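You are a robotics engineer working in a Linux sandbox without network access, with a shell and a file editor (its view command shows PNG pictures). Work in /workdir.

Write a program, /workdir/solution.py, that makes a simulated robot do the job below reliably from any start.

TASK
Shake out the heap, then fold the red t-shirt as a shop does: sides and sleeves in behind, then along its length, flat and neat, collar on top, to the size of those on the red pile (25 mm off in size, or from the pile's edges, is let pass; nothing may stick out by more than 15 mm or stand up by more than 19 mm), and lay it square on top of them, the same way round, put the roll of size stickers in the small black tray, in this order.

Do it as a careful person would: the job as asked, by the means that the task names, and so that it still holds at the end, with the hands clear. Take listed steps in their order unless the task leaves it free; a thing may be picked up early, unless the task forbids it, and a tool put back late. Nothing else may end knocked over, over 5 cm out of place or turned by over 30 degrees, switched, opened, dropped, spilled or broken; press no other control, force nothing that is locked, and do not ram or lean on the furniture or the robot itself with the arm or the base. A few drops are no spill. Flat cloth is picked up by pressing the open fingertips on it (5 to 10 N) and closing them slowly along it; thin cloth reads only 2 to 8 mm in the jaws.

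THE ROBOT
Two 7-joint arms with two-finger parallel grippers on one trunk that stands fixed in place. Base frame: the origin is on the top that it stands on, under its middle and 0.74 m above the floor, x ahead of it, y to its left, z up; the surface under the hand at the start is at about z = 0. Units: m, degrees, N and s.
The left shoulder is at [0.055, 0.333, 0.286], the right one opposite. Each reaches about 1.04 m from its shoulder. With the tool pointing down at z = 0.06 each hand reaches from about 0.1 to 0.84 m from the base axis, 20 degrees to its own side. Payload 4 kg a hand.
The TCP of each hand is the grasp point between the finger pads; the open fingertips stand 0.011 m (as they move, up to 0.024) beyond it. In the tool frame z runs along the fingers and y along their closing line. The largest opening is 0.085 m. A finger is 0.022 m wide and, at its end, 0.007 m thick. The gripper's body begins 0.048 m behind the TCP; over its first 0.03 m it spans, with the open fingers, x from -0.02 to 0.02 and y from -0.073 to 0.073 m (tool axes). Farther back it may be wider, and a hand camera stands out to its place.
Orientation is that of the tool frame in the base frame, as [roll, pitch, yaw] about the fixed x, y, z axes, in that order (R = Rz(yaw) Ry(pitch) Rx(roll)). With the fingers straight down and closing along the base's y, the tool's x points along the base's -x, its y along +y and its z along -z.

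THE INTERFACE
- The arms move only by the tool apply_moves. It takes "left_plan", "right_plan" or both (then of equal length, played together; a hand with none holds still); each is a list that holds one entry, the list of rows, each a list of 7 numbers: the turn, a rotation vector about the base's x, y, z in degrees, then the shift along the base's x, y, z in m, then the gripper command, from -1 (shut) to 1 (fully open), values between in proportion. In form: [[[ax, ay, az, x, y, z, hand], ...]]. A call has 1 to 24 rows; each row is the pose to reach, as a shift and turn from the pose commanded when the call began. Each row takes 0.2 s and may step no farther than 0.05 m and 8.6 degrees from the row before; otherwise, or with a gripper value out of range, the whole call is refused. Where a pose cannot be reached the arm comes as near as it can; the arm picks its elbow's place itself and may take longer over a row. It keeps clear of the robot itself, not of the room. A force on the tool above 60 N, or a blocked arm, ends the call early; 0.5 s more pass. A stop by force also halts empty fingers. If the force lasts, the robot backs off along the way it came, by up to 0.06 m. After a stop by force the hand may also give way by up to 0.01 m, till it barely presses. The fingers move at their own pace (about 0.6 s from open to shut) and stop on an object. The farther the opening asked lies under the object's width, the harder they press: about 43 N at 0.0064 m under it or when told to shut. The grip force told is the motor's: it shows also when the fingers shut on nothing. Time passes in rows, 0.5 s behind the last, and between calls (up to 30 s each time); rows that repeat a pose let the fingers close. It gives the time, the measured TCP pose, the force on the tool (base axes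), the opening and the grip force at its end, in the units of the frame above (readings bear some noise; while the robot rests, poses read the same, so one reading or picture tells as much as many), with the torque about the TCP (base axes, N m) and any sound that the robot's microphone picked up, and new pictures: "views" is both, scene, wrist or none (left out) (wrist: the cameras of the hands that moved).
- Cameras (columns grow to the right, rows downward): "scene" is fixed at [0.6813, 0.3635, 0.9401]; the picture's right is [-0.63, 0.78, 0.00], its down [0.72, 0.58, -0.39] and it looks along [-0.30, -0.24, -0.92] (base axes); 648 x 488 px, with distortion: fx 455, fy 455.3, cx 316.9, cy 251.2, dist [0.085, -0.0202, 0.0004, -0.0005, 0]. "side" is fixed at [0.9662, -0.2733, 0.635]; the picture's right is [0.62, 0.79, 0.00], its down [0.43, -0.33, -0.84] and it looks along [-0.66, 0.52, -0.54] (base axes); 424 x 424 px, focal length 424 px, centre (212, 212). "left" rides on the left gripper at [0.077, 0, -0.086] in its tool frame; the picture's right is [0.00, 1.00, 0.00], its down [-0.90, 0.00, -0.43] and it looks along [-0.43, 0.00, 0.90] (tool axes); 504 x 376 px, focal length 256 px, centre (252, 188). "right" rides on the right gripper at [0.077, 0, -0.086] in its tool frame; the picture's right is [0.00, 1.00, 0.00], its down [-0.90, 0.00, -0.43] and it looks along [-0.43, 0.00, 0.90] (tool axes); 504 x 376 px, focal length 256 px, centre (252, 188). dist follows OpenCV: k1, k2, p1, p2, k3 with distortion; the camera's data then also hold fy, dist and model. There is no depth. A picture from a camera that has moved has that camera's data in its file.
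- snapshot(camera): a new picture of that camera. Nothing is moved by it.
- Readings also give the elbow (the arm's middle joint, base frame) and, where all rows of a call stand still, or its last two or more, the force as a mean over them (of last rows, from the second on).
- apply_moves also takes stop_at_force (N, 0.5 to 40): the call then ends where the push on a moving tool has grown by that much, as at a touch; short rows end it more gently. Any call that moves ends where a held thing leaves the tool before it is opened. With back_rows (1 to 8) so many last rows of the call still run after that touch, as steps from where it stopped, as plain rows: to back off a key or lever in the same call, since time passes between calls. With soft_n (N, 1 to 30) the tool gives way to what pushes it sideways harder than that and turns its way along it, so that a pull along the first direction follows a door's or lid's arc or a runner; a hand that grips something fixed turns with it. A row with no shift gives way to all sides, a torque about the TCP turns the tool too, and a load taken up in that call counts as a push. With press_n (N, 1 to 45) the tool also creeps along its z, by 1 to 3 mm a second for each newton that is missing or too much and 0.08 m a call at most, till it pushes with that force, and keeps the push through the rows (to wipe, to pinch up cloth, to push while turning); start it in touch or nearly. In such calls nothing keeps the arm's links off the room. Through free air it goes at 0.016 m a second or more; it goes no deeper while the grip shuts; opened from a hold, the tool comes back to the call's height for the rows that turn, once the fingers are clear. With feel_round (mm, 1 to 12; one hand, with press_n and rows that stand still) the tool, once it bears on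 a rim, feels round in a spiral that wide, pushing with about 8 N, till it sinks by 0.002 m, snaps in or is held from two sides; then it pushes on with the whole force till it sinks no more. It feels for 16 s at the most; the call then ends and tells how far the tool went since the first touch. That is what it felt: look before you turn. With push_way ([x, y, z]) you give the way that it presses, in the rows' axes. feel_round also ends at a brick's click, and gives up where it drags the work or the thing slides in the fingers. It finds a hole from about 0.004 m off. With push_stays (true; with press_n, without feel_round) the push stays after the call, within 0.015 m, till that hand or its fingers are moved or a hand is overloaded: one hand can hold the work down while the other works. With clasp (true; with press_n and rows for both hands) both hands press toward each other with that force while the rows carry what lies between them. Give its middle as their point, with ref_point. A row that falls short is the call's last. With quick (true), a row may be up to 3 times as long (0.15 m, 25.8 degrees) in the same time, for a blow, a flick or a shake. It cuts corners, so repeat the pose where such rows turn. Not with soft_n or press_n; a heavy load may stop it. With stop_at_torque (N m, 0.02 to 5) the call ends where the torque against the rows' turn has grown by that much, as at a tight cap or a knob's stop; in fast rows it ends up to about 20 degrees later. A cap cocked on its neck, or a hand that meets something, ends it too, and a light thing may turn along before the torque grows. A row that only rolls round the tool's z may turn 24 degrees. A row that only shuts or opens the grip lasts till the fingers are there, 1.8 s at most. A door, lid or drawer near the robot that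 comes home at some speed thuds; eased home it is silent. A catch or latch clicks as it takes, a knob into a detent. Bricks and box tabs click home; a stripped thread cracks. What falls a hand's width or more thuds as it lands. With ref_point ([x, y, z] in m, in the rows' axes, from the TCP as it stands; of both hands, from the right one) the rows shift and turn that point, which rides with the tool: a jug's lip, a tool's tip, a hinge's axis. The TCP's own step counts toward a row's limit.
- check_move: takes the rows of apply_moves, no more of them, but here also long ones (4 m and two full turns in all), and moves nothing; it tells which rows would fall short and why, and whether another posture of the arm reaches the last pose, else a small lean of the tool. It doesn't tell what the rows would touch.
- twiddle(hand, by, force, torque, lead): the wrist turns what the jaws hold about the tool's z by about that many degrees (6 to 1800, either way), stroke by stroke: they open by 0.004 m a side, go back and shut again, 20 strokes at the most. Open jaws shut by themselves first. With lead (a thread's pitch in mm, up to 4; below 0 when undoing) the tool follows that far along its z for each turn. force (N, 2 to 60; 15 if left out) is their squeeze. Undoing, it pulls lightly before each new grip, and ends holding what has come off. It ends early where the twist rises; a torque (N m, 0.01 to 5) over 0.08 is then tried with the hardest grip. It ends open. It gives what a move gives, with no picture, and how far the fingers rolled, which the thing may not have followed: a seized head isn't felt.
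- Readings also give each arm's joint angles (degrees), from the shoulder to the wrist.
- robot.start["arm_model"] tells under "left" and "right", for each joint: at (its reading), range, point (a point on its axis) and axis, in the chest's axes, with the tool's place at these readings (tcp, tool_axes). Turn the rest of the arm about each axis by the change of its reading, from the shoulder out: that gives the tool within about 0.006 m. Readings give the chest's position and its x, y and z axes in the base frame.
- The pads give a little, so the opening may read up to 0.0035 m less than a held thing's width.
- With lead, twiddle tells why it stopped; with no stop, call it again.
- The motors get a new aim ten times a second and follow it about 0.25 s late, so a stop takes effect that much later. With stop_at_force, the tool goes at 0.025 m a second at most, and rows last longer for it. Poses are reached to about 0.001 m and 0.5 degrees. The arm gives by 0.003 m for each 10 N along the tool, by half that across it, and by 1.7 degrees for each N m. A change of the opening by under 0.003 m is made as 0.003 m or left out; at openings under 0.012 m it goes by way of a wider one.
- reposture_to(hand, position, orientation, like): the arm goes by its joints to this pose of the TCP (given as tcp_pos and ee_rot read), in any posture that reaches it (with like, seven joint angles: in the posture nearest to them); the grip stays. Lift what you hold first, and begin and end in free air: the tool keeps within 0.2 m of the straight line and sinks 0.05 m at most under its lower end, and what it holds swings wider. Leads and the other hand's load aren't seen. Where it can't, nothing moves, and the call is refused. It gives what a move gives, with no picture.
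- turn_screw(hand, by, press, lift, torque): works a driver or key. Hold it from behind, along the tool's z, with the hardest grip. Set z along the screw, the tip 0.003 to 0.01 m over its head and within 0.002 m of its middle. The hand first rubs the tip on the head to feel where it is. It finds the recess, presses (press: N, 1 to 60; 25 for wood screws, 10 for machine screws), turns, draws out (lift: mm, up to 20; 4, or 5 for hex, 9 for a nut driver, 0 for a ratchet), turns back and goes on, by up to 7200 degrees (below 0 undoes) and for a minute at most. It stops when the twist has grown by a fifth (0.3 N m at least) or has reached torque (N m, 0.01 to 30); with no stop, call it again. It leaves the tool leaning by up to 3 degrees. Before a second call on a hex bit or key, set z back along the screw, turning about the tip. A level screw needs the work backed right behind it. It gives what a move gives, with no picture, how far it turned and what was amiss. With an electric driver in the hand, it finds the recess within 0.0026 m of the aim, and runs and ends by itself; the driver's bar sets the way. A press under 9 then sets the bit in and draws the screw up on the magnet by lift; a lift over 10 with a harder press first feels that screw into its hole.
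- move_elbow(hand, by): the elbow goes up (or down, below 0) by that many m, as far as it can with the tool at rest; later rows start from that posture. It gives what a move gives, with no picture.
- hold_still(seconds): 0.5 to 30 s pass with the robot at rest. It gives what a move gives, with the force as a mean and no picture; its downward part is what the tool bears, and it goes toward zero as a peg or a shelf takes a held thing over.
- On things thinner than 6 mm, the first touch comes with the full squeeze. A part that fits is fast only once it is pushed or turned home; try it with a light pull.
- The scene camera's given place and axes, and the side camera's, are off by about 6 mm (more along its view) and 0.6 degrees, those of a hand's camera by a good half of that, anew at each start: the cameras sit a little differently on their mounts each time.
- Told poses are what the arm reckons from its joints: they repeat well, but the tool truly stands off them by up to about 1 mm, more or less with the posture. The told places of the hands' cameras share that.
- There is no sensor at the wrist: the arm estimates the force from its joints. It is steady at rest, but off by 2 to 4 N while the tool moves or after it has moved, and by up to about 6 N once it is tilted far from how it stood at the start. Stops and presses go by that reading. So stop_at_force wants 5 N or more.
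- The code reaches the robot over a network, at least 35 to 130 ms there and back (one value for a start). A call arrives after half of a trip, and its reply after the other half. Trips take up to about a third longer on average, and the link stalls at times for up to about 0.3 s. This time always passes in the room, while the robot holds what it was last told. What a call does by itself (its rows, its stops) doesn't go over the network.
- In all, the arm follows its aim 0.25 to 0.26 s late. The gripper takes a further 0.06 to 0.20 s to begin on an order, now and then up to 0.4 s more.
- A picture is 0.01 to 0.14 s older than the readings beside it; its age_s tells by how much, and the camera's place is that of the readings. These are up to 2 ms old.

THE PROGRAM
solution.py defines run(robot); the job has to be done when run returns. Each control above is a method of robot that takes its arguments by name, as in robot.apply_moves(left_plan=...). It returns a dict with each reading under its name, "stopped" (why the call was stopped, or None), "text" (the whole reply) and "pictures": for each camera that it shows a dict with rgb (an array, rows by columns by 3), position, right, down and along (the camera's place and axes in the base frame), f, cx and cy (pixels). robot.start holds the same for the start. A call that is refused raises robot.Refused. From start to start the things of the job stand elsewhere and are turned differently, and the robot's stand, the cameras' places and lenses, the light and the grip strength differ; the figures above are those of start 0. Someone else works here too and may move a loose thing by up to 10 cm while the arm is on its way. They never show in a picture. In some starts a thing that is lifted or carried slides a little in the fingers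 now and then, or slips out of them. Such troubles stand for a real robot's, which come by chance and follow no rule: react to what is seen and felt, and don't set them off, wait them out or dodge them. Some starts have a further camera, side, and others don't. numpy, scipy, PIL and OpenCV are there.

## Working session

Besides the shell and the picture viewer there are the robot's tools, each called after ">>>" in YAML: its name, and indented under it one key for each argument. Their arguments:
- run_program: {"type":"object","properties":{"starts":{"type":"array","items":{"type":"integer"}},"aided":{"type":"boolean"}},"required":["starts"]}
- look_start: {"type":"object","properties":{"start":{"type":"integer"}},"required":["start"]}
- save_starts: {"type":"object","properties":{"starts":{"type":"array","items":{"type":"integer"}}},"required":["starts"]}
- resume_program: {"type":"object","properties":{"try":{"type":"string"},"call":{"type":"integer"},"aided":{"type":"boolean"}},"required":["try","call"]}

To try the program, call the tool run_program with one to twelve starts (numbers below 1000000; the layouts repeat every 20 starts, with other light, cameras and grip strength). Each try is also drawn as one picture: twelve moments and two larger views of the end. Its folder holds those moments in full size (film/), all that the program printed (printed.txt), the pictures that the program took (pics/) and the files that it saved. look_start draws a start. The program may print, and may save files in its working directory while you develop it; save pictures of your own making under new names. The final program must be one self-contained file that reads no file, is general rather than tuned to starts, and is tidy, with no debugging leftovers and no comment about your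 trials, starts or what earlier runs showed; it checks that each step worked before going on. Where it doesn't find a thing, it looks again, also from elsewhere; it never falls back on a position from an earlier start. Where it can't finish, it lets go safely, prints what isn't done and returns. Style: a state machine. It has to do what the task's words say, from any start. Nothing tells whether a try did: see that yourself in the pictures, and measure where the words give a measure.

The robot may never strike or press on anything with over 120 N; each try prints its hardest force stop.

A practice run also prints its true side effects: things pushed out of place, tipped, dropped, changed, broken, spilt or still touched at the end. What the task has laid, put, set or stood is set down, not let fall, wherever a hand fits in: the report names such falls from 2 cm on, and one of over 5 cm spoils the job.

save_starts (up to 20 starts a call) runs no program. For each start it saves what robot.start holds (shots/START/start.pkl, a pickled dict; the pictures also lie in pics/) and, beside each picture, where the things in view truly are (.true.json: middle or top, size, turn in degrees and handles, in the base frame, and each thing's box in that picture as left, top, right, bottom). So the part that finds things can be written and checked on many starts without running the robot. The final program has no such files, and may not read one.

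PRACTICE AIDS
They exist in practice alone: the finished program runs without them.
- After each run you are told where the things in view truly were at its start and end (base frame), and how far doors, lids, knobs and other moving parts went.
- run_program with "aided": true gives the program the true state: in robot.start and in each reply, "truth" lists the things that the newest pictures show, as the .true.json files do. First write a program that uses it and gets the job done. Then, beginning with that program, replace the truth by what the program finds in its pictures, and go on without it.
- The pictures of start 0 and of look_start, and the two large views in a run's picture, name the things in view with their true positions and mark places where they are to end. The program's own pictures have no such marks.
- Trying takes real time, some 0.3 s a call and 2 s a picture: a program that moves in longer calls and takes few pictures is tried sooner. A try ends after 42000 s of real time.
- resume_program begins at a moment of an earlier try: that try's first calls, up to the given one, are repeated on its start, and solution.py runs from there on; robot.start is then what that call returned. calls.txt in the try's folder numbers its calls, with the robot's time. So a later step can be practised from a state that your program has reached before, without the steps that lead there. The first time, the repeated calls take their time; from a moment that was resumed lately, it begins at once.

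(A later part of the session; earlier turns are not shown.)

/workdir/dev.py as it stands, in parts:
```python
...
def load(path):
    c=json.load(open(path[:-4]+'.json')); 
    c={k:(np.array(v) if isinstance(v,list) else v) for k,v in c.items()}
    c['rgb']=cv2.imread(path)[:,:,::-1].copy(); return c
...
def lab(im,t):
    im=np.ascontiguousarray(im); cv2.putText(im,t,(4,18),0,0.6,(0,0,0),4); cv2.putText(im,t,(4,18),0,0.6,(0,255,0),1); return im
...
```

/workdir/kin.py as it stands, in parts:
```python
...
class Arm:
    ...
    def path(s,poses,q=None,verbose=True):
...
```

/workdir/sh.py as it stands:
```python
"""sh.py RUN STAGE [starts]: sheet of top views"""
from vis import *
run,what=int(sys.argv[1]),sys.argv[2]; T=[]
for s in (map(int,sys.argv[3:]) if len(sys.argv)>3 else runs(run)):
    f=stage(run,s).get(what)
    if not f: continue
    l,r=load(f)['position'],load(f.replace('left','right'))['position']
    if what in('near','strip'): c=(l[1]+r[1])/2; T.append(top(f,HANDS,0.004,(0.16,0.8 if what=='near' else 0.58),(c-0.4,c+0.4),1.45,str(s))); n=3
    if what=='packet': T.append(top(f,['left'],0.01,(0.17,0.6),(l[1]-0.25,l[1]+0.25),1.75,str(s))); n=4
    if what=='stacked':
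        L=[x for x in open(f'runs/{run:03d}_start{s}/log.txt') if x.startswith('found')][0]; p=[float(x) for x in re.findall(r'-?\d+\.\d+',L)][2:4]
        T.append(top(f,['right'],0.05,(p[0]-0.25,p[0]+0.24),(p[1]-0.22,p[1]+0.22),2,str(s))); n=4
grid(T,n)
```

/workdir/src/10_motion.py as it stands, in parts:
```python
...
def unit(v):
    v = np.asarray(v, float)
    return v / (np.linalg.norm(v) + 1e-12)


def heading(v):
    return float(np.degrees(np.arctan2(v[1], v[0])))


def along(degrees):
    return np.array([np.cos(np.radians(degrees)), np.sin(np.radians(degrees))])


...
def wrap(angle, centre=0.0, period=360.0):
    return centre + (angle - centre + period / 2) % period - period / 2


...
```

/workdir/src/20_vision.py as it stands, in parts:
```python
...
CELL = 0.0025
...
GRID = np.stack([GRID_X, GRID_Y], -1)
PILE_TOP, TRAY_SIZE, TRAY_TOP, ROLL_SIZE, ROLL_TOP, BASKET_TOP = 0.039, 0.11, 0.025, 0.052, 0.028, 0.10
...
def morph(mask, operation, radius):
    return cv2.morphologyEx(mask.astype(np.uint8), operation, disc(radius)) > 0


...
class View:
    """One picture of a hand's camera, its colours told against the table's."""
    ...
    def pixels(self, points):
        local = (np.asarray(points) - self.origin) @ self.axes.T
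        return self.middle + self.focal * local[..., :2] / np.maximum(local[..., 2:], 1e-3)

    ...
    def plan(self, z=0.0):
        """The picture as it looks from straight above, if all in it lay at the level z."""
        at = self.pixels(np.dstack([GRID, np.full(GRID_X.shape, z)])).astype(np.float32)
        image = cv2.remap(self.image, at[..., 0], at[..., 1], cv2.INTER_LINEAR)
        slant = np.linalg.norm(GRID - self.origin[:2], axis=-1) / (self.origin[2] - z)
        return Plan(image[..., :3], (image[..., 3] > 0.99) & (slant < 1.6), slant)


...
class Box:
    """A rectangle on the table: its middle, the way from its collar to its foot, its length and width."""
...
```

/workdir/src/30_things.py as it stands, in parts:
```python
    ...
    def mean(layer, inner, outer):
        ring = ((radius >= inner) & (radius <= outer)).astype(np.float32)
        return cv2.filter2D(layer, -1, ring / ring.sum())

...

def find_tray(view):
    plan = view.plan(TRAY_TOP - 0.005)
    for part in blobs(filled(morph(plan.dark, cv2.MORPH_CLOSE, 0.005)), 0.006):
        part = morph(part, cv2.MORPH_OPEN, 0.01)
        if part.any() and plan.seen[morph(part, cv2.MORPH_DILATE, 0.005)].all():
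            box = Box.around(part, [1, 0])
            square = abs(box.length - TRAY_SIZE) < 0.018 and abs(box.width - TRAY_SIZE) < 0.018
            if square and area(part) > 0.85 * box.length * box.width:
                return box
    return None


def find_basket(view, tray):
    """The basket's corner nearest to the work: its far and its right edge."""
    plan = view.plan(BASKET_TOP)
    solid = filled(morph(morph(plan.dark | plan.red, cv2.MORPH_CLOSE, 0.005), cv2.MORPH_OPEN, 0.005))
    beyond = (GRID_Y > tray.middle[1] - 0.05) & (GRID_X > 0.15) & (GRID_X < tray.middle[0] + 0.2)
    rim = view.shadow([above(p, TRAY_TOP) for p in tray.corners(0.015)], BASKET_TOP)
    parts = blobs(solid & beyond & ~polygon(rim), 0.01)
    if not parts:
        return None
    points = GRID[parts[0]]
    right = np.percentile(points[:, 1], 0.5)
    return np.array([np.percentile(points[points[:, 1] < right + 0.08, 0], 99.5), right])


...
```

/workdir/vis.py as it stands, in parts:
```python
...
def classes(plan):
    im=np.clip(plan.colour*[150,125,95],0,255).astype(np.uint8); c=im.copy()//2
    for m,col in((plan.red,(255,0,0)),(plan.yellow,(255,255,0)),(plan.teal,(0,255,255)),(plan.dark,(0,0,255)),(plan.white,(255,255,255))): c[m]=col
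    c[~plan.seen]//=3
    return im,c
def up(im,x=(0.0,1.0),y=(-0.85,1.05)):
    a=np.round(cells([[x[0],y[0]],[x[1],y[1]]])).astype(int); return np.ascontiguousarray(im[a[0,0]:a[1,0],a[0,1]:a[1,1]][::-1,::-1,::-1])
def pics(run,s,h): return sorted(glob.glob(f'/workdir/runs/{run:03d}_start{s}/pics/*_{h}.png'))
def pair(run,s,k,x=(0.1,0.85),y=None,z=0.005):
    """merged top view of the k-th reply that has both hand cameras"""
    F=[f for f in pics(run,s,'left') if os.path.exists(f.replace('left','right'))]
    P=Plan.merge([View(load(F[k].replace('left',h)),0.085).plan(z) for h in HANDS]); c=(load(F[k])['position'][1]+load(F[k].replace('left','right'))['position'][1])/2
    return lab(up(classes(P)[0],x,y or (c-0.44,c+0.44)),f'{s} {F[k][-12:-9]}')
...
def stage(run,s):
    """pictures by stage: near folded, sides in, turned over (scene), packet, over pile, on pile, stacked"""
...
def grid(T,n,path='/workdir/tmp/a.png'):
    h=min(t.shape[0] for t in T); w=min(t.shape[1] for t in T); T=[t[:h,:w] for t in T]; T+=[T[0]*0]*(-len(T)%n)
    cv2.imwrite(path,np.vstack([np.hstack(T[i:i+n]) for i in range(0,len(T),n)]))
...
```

View /workdir/tmp/a.png

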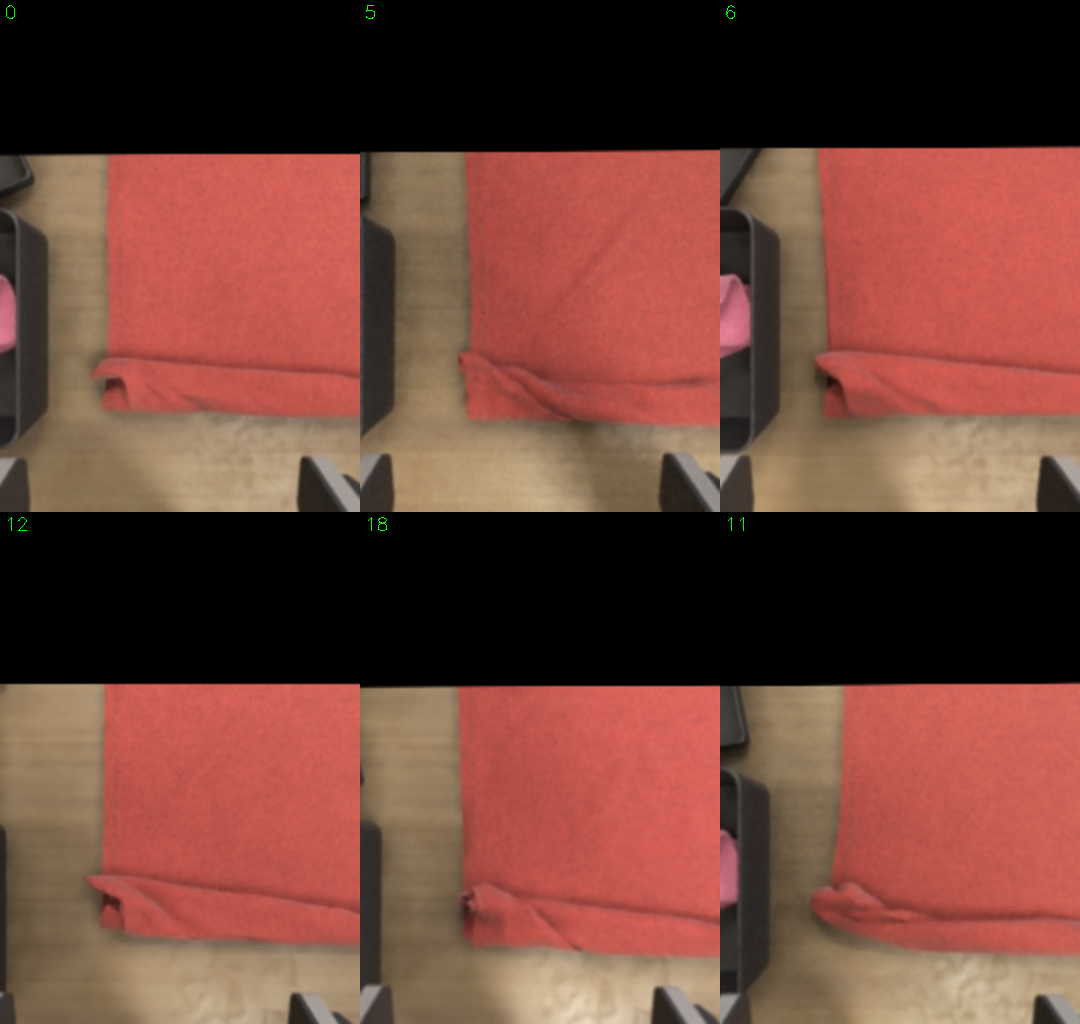

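```bash
cd /workdir && for s in 0 1 3 4 15; do echo "== $s"; grep -E "^far fit|^strip|^held at|^packet" runs/007_start$s/log.txt | cut -c1-330; done; python3 sh.py 7 near 0 1 3 4 15 5
```

```text
== 0
far fit [0.365, -0.244] 91.25 0.003 near edge [0.125, 0.116, 0.11, 0.103, 0.102, 0.1, 0.101, 0.102, 0.113]
strip [0.393, 0.102] 89.156 0.676 0.279 top [0.32, 0.328, 0.343, 0.331, 0.324, 0.322, 0.322, 0.33, 0.328] near [0.149, 0.142, 0.138, 0.137, 0.138, 0.139, 0.14, 0.143, 0.154] far [0.128, 0.135, 0.136, 0.14, 0.144, 0.138, 0.145, 0.149, 0.15]
held at {'left': np.float64(0.045658050282753854), 'right': np.float64(0.039881605307767715)} fold 0.366 drag 0.197
packet [0.383, 0.138] -87.764 0.345 0.294 sun [0.1, -0.021] -89.294
== 1
far fit [0.345, -0.137] 89.792 0.003 near edge [0.113, 0.105, 0.101, 0.101, 0.101, 0.096, 0.099, 0.102, 0.117]
strip [0.381, 0.208] 89.186 0.67 0.267 top [0.321, 0.329, 0.339, 0.329, 0.322, 0.318, 0.318, 0.323, 0.331] near [0.142, 0.137, 0.134, 0.133, 0.134, 0.132, 0.133, 0.137, 0.148] far [0.132, 0.134, 0.135, 0.134, 0.136, 0.132, 0.136, 0.135, 0.134]
held at {'left': np.float64(0.04113151067979742), 'right': np.float64(0.03275692820484285)} fold 0.364 drag 0.302
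packet [0.379, 0.151] -87.155 0.334 0.279 sun [0.083, -0.015] -88.212
== 3
far fit [0.365, -0.241] 90.833 0.004 near edge [0.129, 0.11, 0.102, 0.096, 0.095, 0.101, 0.097, 0.099, 0.125]
strip [0.395, 0.108] 89.082 0.683 0.271 top [0.32, 0.331, 0.347, 0.334, 0.327, 0.323, 0.323, 0.328, 0.333] near [0.153, 0.139, 0.133, 0.129, 0.135, 0.136, 0.137, 0.136, 0.152] far [0.134, 0.135, 0.134, 0.135, 0.137, 0.136, 0.137, 0.139, 0.14]
held at {'left': np.float64(0.04838665326499507), 'right': np.float64(0.03642675145150255)} fold 0.364 drag 0.195
packet [0.392, 0.149] -89.996 0.356 0.286 sun [0.109, -0.016] -90.653
== 4
far fit [0.326, -0.309] 90.833 0.005 near edge [0.112, 0.106, 0.092, 0.091, 0.09, 0.094, 0.093, 0.087, 0.099]
strip [0.36, 0.04] 88.65 0.675 0.263 top [0.325, 0.333, 0.341, 0.332, 0.326, 0.326, 0.328, 0.337] near [0.139, 0.135, 0.124, 0.128, 0.13, 0.132, 0.131, 0.135, 0.146] far [0.128, 0.129, 0.13, 0.131, 0.135, 0.136, 0.136, 0.133, 0.123]
held at {'left': np.float64(0.050572002538903045), 'right': np.float64(0.03956939566969925)} fold 0.364 drag 0.131
packet [0.371, 0.139] -89.776 0.331 0.276 sun [0.088, -0.018] -83.498
== 15
far fit [0.327, -0.281] 87.917 0.004 near edge [0.122, 0.11, 0.102, 0.095, 0.097, 0.102, 0.11, 0.125, 0.152]
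strip [0.369, 0.062] 89.969 0.674 0.271 top [0.322, 0.329, 0.337, 0.332, 0.324, 0.319, 0.319, 0.325] near [0.158, 0.148, 0.136, 0.128, 0.123, 0.126, 0.133, 0.136, 0.156] far [0.134, 0.134, 0.134, 0.139, 0.141, 0.139, 0.139, 0.136, 0.136]
held at {'left': np.float64(0.050126752065199606), 'right': np.float64(0.04575459100266155)} fold 0.364 drag 0.154
packet [0.366, 0.152] -87.804 0.354 0.282 sun [0.117, -0.016] -82.869
```

View /workdir/tmp/a.png

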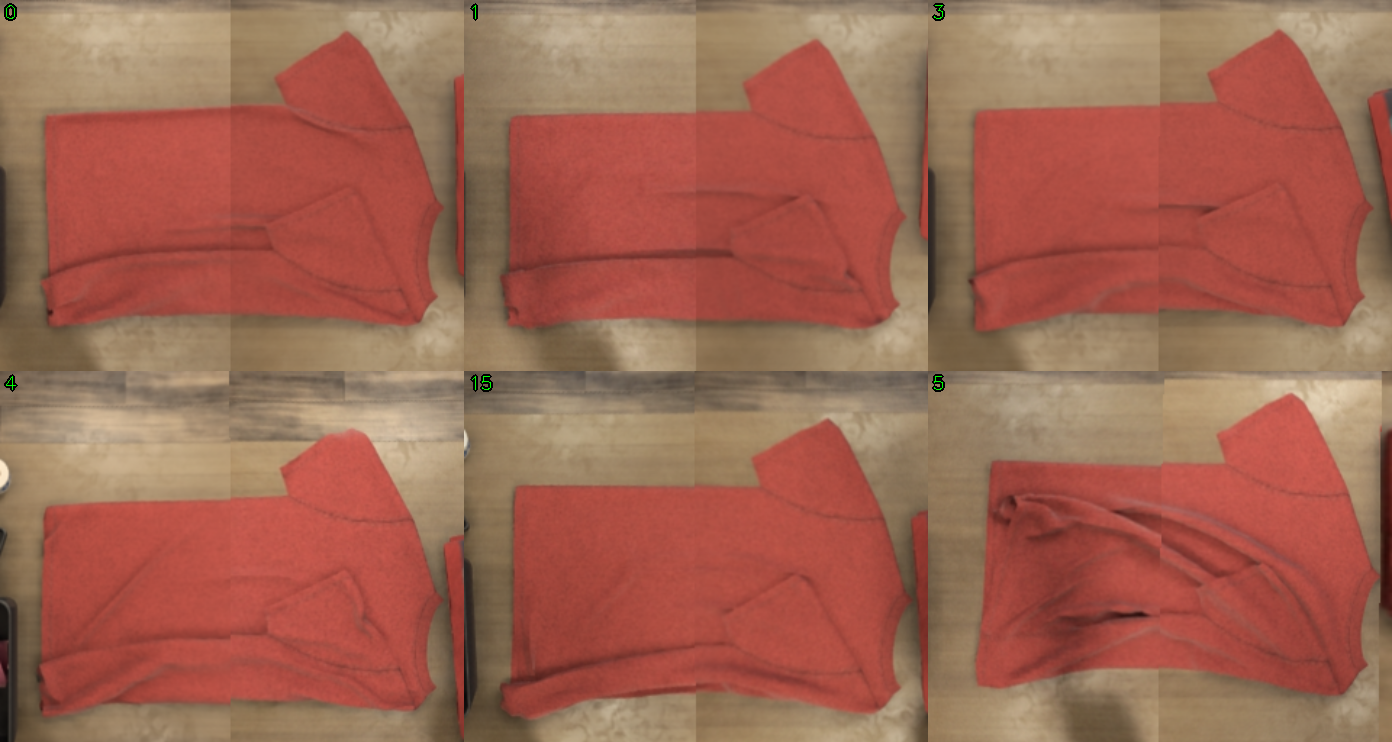

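```bash
cd /workdir && cat > tmp/b2.py <<'E'
import sys; sys.path.insert(0,'/workdir')
from vis import *
T=[]
for s in (0,1,3,4):
    f=stage(7,s)['near']
    for h,dy in (('left',0.28),('right',-0.26)):
        g=f.replace('left',h); v=View(load(g),0.085)
        c=(load(f)['position'][1]+load(f.replace('left','right'))['position'][1])/2
        u=v.pixels([[0.27,c+dy,0.0]])[0].astype(int)
        im=cv2.imread(g); im=cv2.copyMakeBorder(im,60,60,60,60,0)[u[1]+60-45:u[1]+60+45,u[0]+60-45:u[0]+60+45]
        T.append(lab(cv2.resize(im,None,fx=4,fy=4,interpolation=cv2.INTER_CUBIC),f'{s} {h}'))
grid(T,4)
E
python3 tmp/b2.py
```

```text
(no output)
```

View /workdir/tmp/a.png

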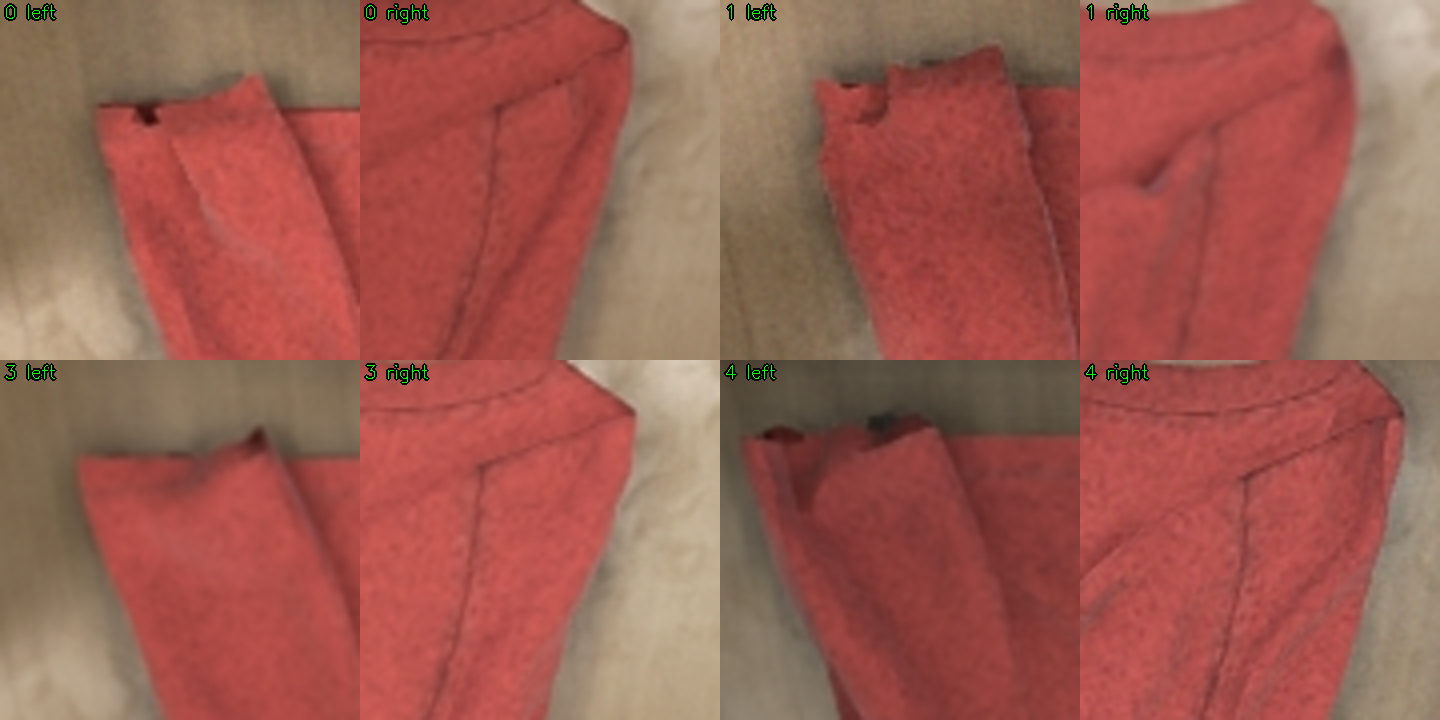

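```bash
cd /workdir && cat mock.py | cut -c1-220 && cat mk.sh build.sh && cat variants.json
```

```text
"""Kinematic robot + cartoon pictures: the shirt is drawn where the program expects it."""
import sys,warnings; sys.path.insert(0,'/workdir'); warnings.simplefilter('ignore')
from fake import *
import cv2, solution as P
from solution import along,normal,Box,above
OFF={0:(0,0),3:(0,0),1:(0,.1),9:(0,.1),4:(-.1,-.1),14:(-.1,-.1),5:(0,.2),11:(-.05,-.05),15:(-.05,-.05),12:(-.1,0),18:(-.1,0),6:(0,0)}
PILE={0:(.486,-.401,0),1:(.536,-.311,-3),3:(.481,-.4,11),4:(.342,-.465,4),5:(.521,-.22,2),6:(.468,-.411,-10),9:(.539,-.297,15),11:(.385,-.465,-5),12:(.409,-.453,2),14:(.366,-.446,-2),15:(.384,-.437,4),18:(.353,-.446,5)}
RED=(175,55,55); circ=lambda c,r:[np.array(c)+r*along(a) for a in range(0,360,15)]
def sym(h): return h+[(d,-e) for d,e in h[::-1]]
def shirt(f,half,z,front):
    out=[([f.at(*p) for p in half],z,RED)]
    if front:
        R=lambda a,b,w:[f.at(d,e) for d,e in((a,-w),(a,w),(b,w),(b,-w))]
        out+=[(R(.155,.19,.08),z,(235,235,235)),(circ(f.at(.252,0),.048),z,(240,215,60)),(R(.29,.315,.105),z,(60,160,170)),(R(.315,.35,.105),z,(70,70,82))]
    return out
class Mock(Fake):
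    def __init__(s,n):
        super().__init__(n); T={t['name']:t for t in s.truth}; s.o=np.array(OFF[n]); s.n=n; s.att=None
        s.obj={'roll':np.array(T['roll of size stickers']['centre'][:2]),'tray':np.array(T['small black tray']['centre'][:2])}; s.ty=T['small black tray']['yaw']; s.heap=np.array(T['red t-shirt']['centre'][:2]); s.tip=np
    def scene(s):
        F={}; f=sys._getframe()
        while f: F.setdefault(f.f_code.co_name,f.f_locals); f=f.f_back
        x,y,a=PILE[s.n]; w=along(a); L=[]; job=F['run'].get('job')
        short=lambda d:sym(P.NECK+[(.03,.138),(d,.138)]); full=P.NECK+[P.SEAM,P.CUFF_TOP,P.CUFF_LOW,P.ARMPIT,P.HEM]
        if {'fold_near','fold_far'}&set(F) and not 'over' in F.get('fold_far',{}): s.fr=job.frame
        if 'shake' in F:
            if 'end' in F['shake']: t=F['shake']['top'][:2]; L+=[([t,t+[.06,-.12],t+[.03,-.4],t+[-.08,-.4],t+[-.06,-.1]],0,RED)]
        elif 'take_shoulder' in F: L+=shirt(job.guess,sym(full)[:11]+[(P.HEM[0],-P.HEM[1])][:0] if 0 else [p for p in sym(full) if p not in(P.HEM,P.ARMPIT,P.CUFF_LOW)],0,1)
        elif 'fold_near' in F or 'fold_far' in F:
            if hasattr(s,'fr'): L+=shirt(s.fr,short(.672)[:6]+sym(full)[9:],0,0)
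        elif 'fold_length' in F: L+=shirt(s.fr,short(.672),0,0)
        elif 'stack' in F: L+=shirt(Box(job.packet.at(-.18,0),job.packet.way,0,0),short(.36),.01,1)
        elif not({'inspect','return_tray','stow_roll','spread'}&set(F)): d=P.unit(s.tip-s.heap); L+=[(circ(s.heap,.1),0,RED),([s.tip,s.heap+.06*normal(d),s.heap-.06*normal(d)],0,RED)]
        L+=shirt(Box(np.array([x,y])-.176*w,w,0,0),short(.352),.039,1)
        L+=[(Box(s.obj['tray'],along(s.ty),.11,.11).corners(),.022,(45,45,48)),(circ(s.obj['roll'],.026),.028,(240,240,240)),(circ(s.obj['roll'],.012),.028,(50,40,30))]
        return L+[(Box(s.o+[.395,.62],along(0),.22,.24).corners(),.1,(35,35,38))]
    def picture(s,h):
        x,R,_,_=s.arm[h].fk(s.q[h]); o=x+R@[.077,0,-.086]; A=np.array([[0,1,0],[-.9024,0,-.431],[-.431,0,.9024]])@R.T
        v,u=np.indices((376,504)); d=np.dstack([(u-252)/256,(v-188)/256,u*0+1])@A; G=o+d*(-o[2]/np.minimum(d[...,2:],-1e-3))
        im=np.where((G[...,:1]<.78+s.o[0]),(160,130,95),(100,90,80)).astype(np.uint8).copy()
        for pts,z,c in s.scene():
            pts=np.array(pts); pts=np.vstack([np.linspace(a,b,8) for a,b in zip(pts,np.roll(pts,-1,0))]); q=(np.c_[pts,np.full(len(pts),z)]-o)@A.T; q=q[q[:,2]>.02]
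            if len(q)>2: cv2.fillPoly(im,[np.round((q[:,:2]/q[:,2:]*256+[252,188])*8).astype(np.int32)],c,cv2.LINE_AA,3)
        return dict(rgb=im,position=o,right=A[0],down=A[1],along=A[2],f=256,cx=252,cy=188)
    def rep(s):
        d=super().rep()
        for h,a in s.arm.items(): d[h+'_elbow']=a.fk(s.q[h])[2][3].tolist()
        d['left_gripper_force']=20; d['truth']=[]; d['pictures']={}
        return d
    def apply_moves(s,views=None,**kw):
        tcp=lambda:s.arm['left'].fk(s.q['left'])[0]; a=tcp(); s.t+=5*('press_n' in kw); d=super().apply_moves(**kw); b=tcp()
        if s.att and s.w['left']>(.055 if s.att=='roll' else .01): s.att=None
        elif s.att: s.obj[s.att]=s.obj[s.att]+(b-a)[:2]
        elif b[2]<.04 and 'press_n' not in kw:
            if .04<s.w['left']<.05 and np.linalg.norm(b[:2]-s.obj['roll'])<.02: s.att='roll'
            elif s.w['left']<.005 and np.linalg.norm(b[:2]-s.obj['tray'])<.07: s.att='tray'
        if views: d['pictures']={h:s.picture(h) for h in s.arm if views=='both' or kw.get(h+'_plan')}; s.last=d['pictures']
        return d
if __name__=='__main__':
    import builtins
    for n in map(int,sys.argv[1:]):
        m=Mock(n); print('start',n); P.VARIANT.clear()
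        P.log=lambda *a,o=P.log:(o(*a),a[0]=='==' and print(a[1],m.ncall,end='; '))
        P.run(m); print('\ntime',round(m.t),'calls',m.ncall,{k:np.round(v,3) for k,v in m.obj.items()}); P.log=P.log.__kwdefaults__['o']
        for h,p in m.last.items(): cv2.imwrite(f'/workdir/tmp/mock_{h}.png',p['rgb'][:,:,::-1])
#!/bin/bash
cd /workdir; ./build.sh; cd tmp; python ../mock.py 4 12 15 3 > m1.txt 2>&1 & cd /workdir/tmp/b; python ../../mock.py 5 9 6 11 > ../m2.txt 2>&1; wait; cat ../m1.txt ../m2.txt | sed -E 's/survey 0; find_things 2; clear_roll 4; //; s/array//g; s/\{.roll.*//' | tr '\n' ' ' | sed 's/start /\nstart /g'; echo
#!/bin/bash
cd /workdir
python - <<'PY' > tmp/variants.py
import pickle,json
V=json.load(open('/workdir/variants.json'))
print('\nVARIANTS =',{round(pickle.load(open(f'/workdir/shots/{n}/start.pkl','rb'))['left_tcp_pos'][0],4):v for n,v in V.items()})
PY
cat src/10_motion.py src/dbg.py src/[2-9]*.py tmp/variants.py > solution.py
{"0":{},"1":{"arch":0.45},"3":{"arch":0.45,"smooth":true},"4":{"edge":[0.035,0.04]},"5":{"smooth":true},"6":{"edge":[0.035,0.04],"arch":0.45},"9":{"edge":[0.04,0.022],"corner":0.07},"11":{"edge":[0.04,0.022],"arch":0.45},"12":{"arch":0.45,"corner":0.07},"14":{"smooth":true},"15":{"edge":[0.035,0.04],"smooth":true,"corner":0.04},"18":{"edge":[0.04,0.022],"smooth":true,"arch":0.45}}
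```

View /workdir/runs/007_start0/pics/099_scene.png

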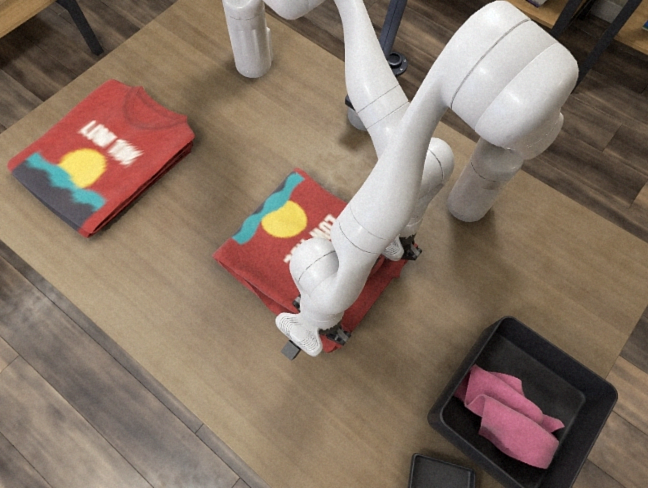

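```bash
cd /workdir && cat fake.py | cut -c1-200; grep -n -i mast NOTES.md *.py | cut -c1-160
```

```text
"""Kinematics-only stand-in for the robot: checks row limits and reach offline."""
import numpy as np, pickle, json, glob
from kin import *
class Refused(Exception): pass
class Fake:
    Refused=Refused
    def __init__(s,n,truth=None):
        s.S=pickle.load(open(f'/workdir/shots/{n}/start.pkl','rb')); s.arm={h:Arm(h,s.S) for h in('left','right')}
        s.q={h:a.at.copy() for h,a in s.arm.items()}; s.w={h:0.085 for h in s.q}; s.t=0
        s.truth=list({t['name']:t for f in glob.glob(f'/workdir/shots/{n}/pics/*.true.json') for t in json.load(open(f))['things']}.values()); s.hook=truth
        s.start=dict(s.S,truth=s.truth); s.ncall=0; s.mind=9
    def rep(s):
        d=dict(s.S,truth=s.truth,clock=s.t,text='',stopped=None); s.ncall+=1
        for h,a in s.arm.items():
            x,R,P,_=a.fk(s.q[h]); d[h+'_tcp_pos']=np.round(x,4).tolist(); d[h+'_ee_rot']=Rot.from_matrix(R).as_euler('xyz',degrees=True).tolist()
            d[h+'_joint angles']=np.round(np.degrees(s.q[h]),1).tolist(); d[h+'_grip_width']=s.w[h]
        if s.hook: s.hook(s,d)
        return d
    def gap(s):
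        C=[];D=[]
        for h,a in s.arm.items():
            x,R,P,_=a.fk(s.q[h]); K=[P[0]*[1,1,0],P[1],P[3],P[5],x-R[:,2]*0.1]; w=0.03+0.3*s.w[h]
            C.append(np.vstack([np.linspace(K[i],K[i+1],12) for i in range(4)]+[x+np.array([[.08,.03,-.1],[.08,-.03,-.1],[0,w,-.06],[0,-w,-.06],[0,0,0]])@R.T]))
            D.append(np.r_[[.047]*48,.022,.022,.02,.02,.02])
        G=np.linalg.norm(C[0][:,None]-C[1][None],axis=2)-D[0][:,None]-D[1]
        return (round(G.min(),3),*map(int,np.unravel_index(G.argmin(),G.shape)))
    def apply_moves(s,left_plan=None,right_plan=None,quick=False,**kw):
        P={h:p[0] for h,p in(('left',left_plan),('right',right_plan)) if p}; k=3 if quick else 1
        O={h:s.arm[h].fk(s.q[h])[:2] for h in P}; n=len(next(iter(P.values()))); assert n<=24
        worst={h:(0,0) for h in P}; g=(9,)
        for i in range(n):
            for h,p in P.items():
                r=np.array(p[i]); r0=np.array(p[i-1]) if i else np.zeros(7)
                assert np.linalg.norm(r[3:6]-r0[3:6])<=0.05*k+1e-9 and abs(r[6])<=1+1e-9,(h,i,r,r0)
                assert np.degrees((Rot.from_rotvec(np.radians(r[:3]))*Rot.from_rotvec(np.radians(r0[:3])).inv()).magnitude())<=8.6*k
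                s.q[h],e,a=s.arm[h].ik(O[h][0]+r[3:6],Rot.from_rotvec(np.radians(r[:3])).as_matrix()@O[h][1],s.q[h],it=12,up=0.0)
                worst[h]=max(worst[h],(e,a)); s.w[h]=max(0.004,(r[6]+1)*0.0425)
            g=min(g,s.gap())
        for h in P:
            if worst[h][0]>0.002 or worst[h][1]>1: print('call',s.ncall+1,h,'short',np.round(worst[h],3),np.round(np.degrees(s.q[h])),np.round(s.arm[h].fk(s.q[h])[0],2))
        if g[0]<0.03: print('call',s.ncall+1,'close',*g,end='; ')
        s.t+=0.2*n+0.6; return s.rep()
    def reposture_to(s,hand,position,orientation,like=None):
        s.q[hand],e,a=s.arm[hand].ik(np.array(position),Rot.from_euler('xyz',orientation,degrees=True).as_matrix(),np.radians(like),up=0); s.t+=3
        if e>0.002: print('reposture short',e)
        return s.rep()
    def snapshot(s,camera): return s.rep()
    def hold_still(s,seconds): s.t+=seconds; return s.rep()
```

View /workdir/runs/007_start0/pics/000_side.png

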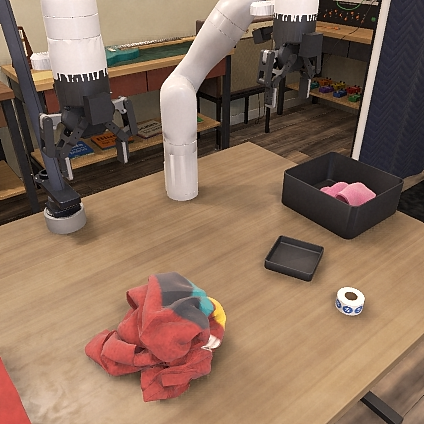

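```bash
cd /workdir && cat > tmp/b3.py <<'E'
import sys; sys.path.insert(0,'/workdir')
from vis import *
A=load('runs/007_start0/pics/000_side.png'); B=load('runs/007_start0/pics/099_scene.png')
def ray(p,u,v): return np.array(p['position']),unit(np.array(p['along'])+np.array(p['right'])*(u-p['cx'])/p['f']+np.array(p['down'])*(v-p['cy'])/p['f'])
o,d=ray(A,66,224); print('foot',o+d*(0.005-o[2])/d[2]); o,d=ray(A,181,195); print('left base',o+d*(0.0-o[2])/d[2])
n=np.cross(ray(B,385,55)[1],ray(B,397,2)[1]); ob=np.array(B['position'])
for u,v in((55,175),(40,120),(25,60),(10,5)):
    o,d=ray(A,u,v); print(np.round(o+d*((ob-o)@n)/(d@n),3))
im=cv2.imread('runs/007_start0/pics/000_scene.png')[0:160,300:460]; im2=cv2.imread('runs/007_start0/pics/000_side.png')[0:240,0:240]
cv2.imwrite('tmp/a.png',np.hstack([cv2.resize(im,(480,480)),cv2.resize(im2,(480,480))]))
E
python3 tmp/b3.py
```

```text
foot [ 0.00718075 -0.00843685  0.005     ]
left base [0.06307134 0.31922341 0.        ]
[-0.003 -0.005  0.145]
[-0.018 -0.007  0.283]
[-0.029 -0.006  0.415]
[-0.041 -0.008  0.521]
```

View /workdir/tmp/a.png

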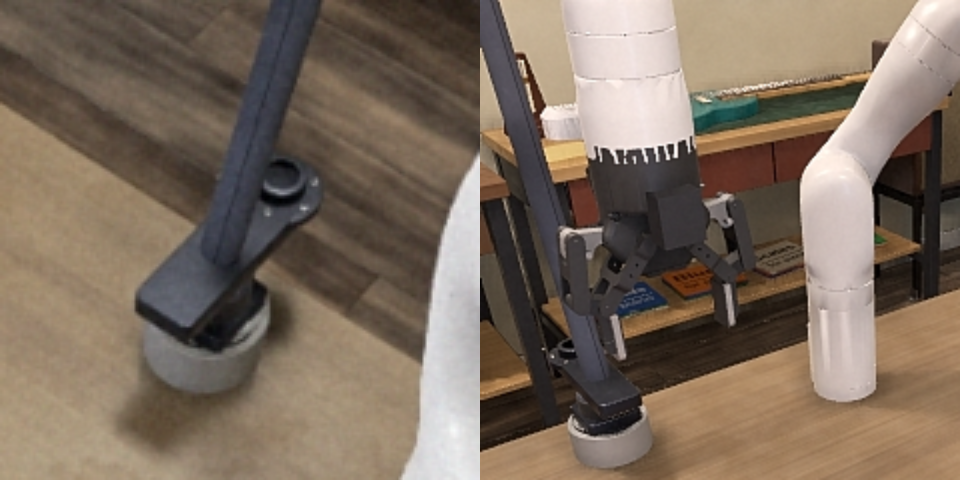

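```bash
cd /workdir && cat > tmp/b4.py <<'E'
import sys; sys.path.insert(0,'/workdir')
from vis import *
T=[]
for s in (1,4,15):
    f0=stage(7,s)['stacked']; F=[f for f in pics(7,s,'left') if f>f0][:2]
    for f in F:
        v=View(load(f),0.085); p=v.plan(0.02); y=load(F[0])['position'][1]; x=load(F[0])['position'][0]
        im,c=classes(p); r=((x-0.2,x+0.2),(y-0.22,y+0.22)); print(s,f[-12:],find_tray(v) and find_tray(v).middle)
        T+=[lab(cv2.resize(up(im,*r),None,fx=1.7,fy=1.7),str(s)),cv2.resize(up(c,*r),None,fx=1.7,fy=1.7)]
grid(T,4)
E
python3 tmp/b4.py
```

```text
1 119_left.png None
1 120_left.png None
4 125_left.png None
4 126_left.png None
15 119_left.png None
15 120_left.png None
```

View /workdir/tmp/a.png

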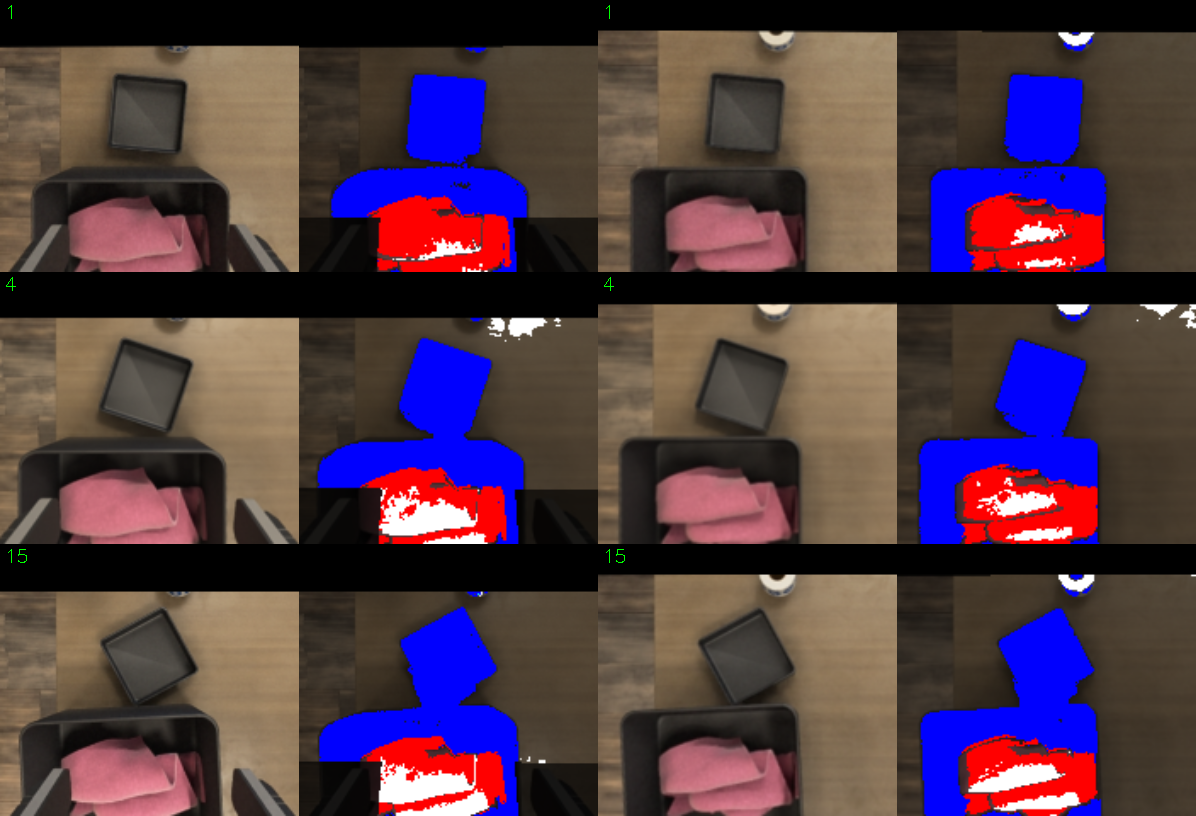

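```bash
cd /workdir && cp src/30_things.py tmp/30_old.py && python3 - <<'E'
s=open('src/30_things.py').read()
a=s.index('def find_tray'); b=s.index('def find_basket')
s=s[:a]+'''def find_tray(view):
    """The dark square that stands free on the table."""
    plan = view.plan(TRAY_TOP - 0.005)
    dark = morph(plan.dark, cv2.MORPH_CLOSE, 0.005).astype(np.float32)
    free = (plan.seen & ~plan.dark).astype(np.float32)
    offsets = np.moveaxis(np.indices((81, 81)) - 40, 0, -1) * CELL
    angles, scores = np.arange(-45, 45, 3), []
    for angle in angles:
        size = 2 * np.abs(offsets @ np.array([along(angle), along(angle + 90)]).T).max(-1)
        inside = np.clip((TRAY_SIZE - size) / (2 * CELL) + 0.5, 0, 1)
        around = (size < TRAY_SIZE + 0.03) - inside
        solid, clear = cv2.filter2D(dark, -1, inside / inside.sum()), cv2.filter2D(free, -1, around / around.sum())
        scores.append(np.where((solid > 0.85) & (clear > 0.62), 2 * solid + clear, 0))
    scores = np.array(scores)
    if scores.max() == 0:
        return None
    turns, rows, columns = np.nonzero(scores > scores.max() - 0.03)
    way = along(heading(np.mean([along(4 * a) for a in angles[turns]], 0)) / 4)
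    return Box(GRID[rows, columns].mean(0), way, TRAY_SIZE, TRAY_SIZE)


'''+s[b:]
open('src/30_things.py','w').write(s)
E
cat > tmp/b5.py <<'E'
import sys; sys.path.insert(0,'/workdir')
from vis import *
new=find_tray; exec(open('tmp/30_old.py').read()); old=find_tray
for s in (0,1,3,4,5,11,15):
    F=pics(7,s,'left'); f0=stage(7,s)['stacked']; out=[]
    for f in F[1:3]+F[5:7]+[f for f in F if f>f0][:5]:
        v=View(load(f),0.085); t=time.process_time(); a=new(v); t=time.process_time()-t; b=old(v)
        out.append('-' if not a and not b else 'MISS' if not a else f'new{np.round(a.middle,3)}' if not b else f'{np.round((a.middle-b.middle)*1000).astype(int)}{wrap(heading(a.way)-heading(b.way),0,90):.0f}')
    print(s,*out,round(t,2))
E
python3 tmp/b5.py
```

```text
0 [0 0]0 [0 1]0 [0 0]0 new[0.481 0.349] new[0.597 0.596] new[0.594 0.596] [ 3 -3]-3 new[0.598 0.595] [0 0]-0 1.06
1 [0 0]-1 [0 0]-0 [0 0]1 new[0.528 0.441] new[0.594 0.702] new[0.594 0.703] new[0.595 0.704] new[0.596 0.7  ] new[0.593 0.702] 1.3
3 [0 0]-0 [0 0]0 [-1  1]1 new[0.504 0.346] new[0.598 0.6  ] new[0.594 0.6  ] [ 2 -5]-2 new[0.596 0.601] [0 0]0 1.28
4 [ 0 -1]-1 [ 0 -1]-1 - [0 0]-1 new[0.496 0.504] new[0.494 0.507] new[0.494 0.503] new[0.494 0.509] new[0.496 0.503] 1.77
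5 [0 0]-1 [-1 -1]-1 - [0 0]0 [3 0]3 new[0.599 0.795] [-1  0]0 - - 1.68
11 [0 0]0 [0 0]-0 - [0 0]1 [ 3 -1]-0 new[0.551 0.547] [0 0]-1 - - 2.01
15 [0 0]-0 [0 0]-0 [0 0]-1 new[0.454 0.29 ] new[0.551 0.542] new[0.55  0.543] new[0.551 0.544] new[0.549 0.541] new[0.551 0.544] 1.32
```

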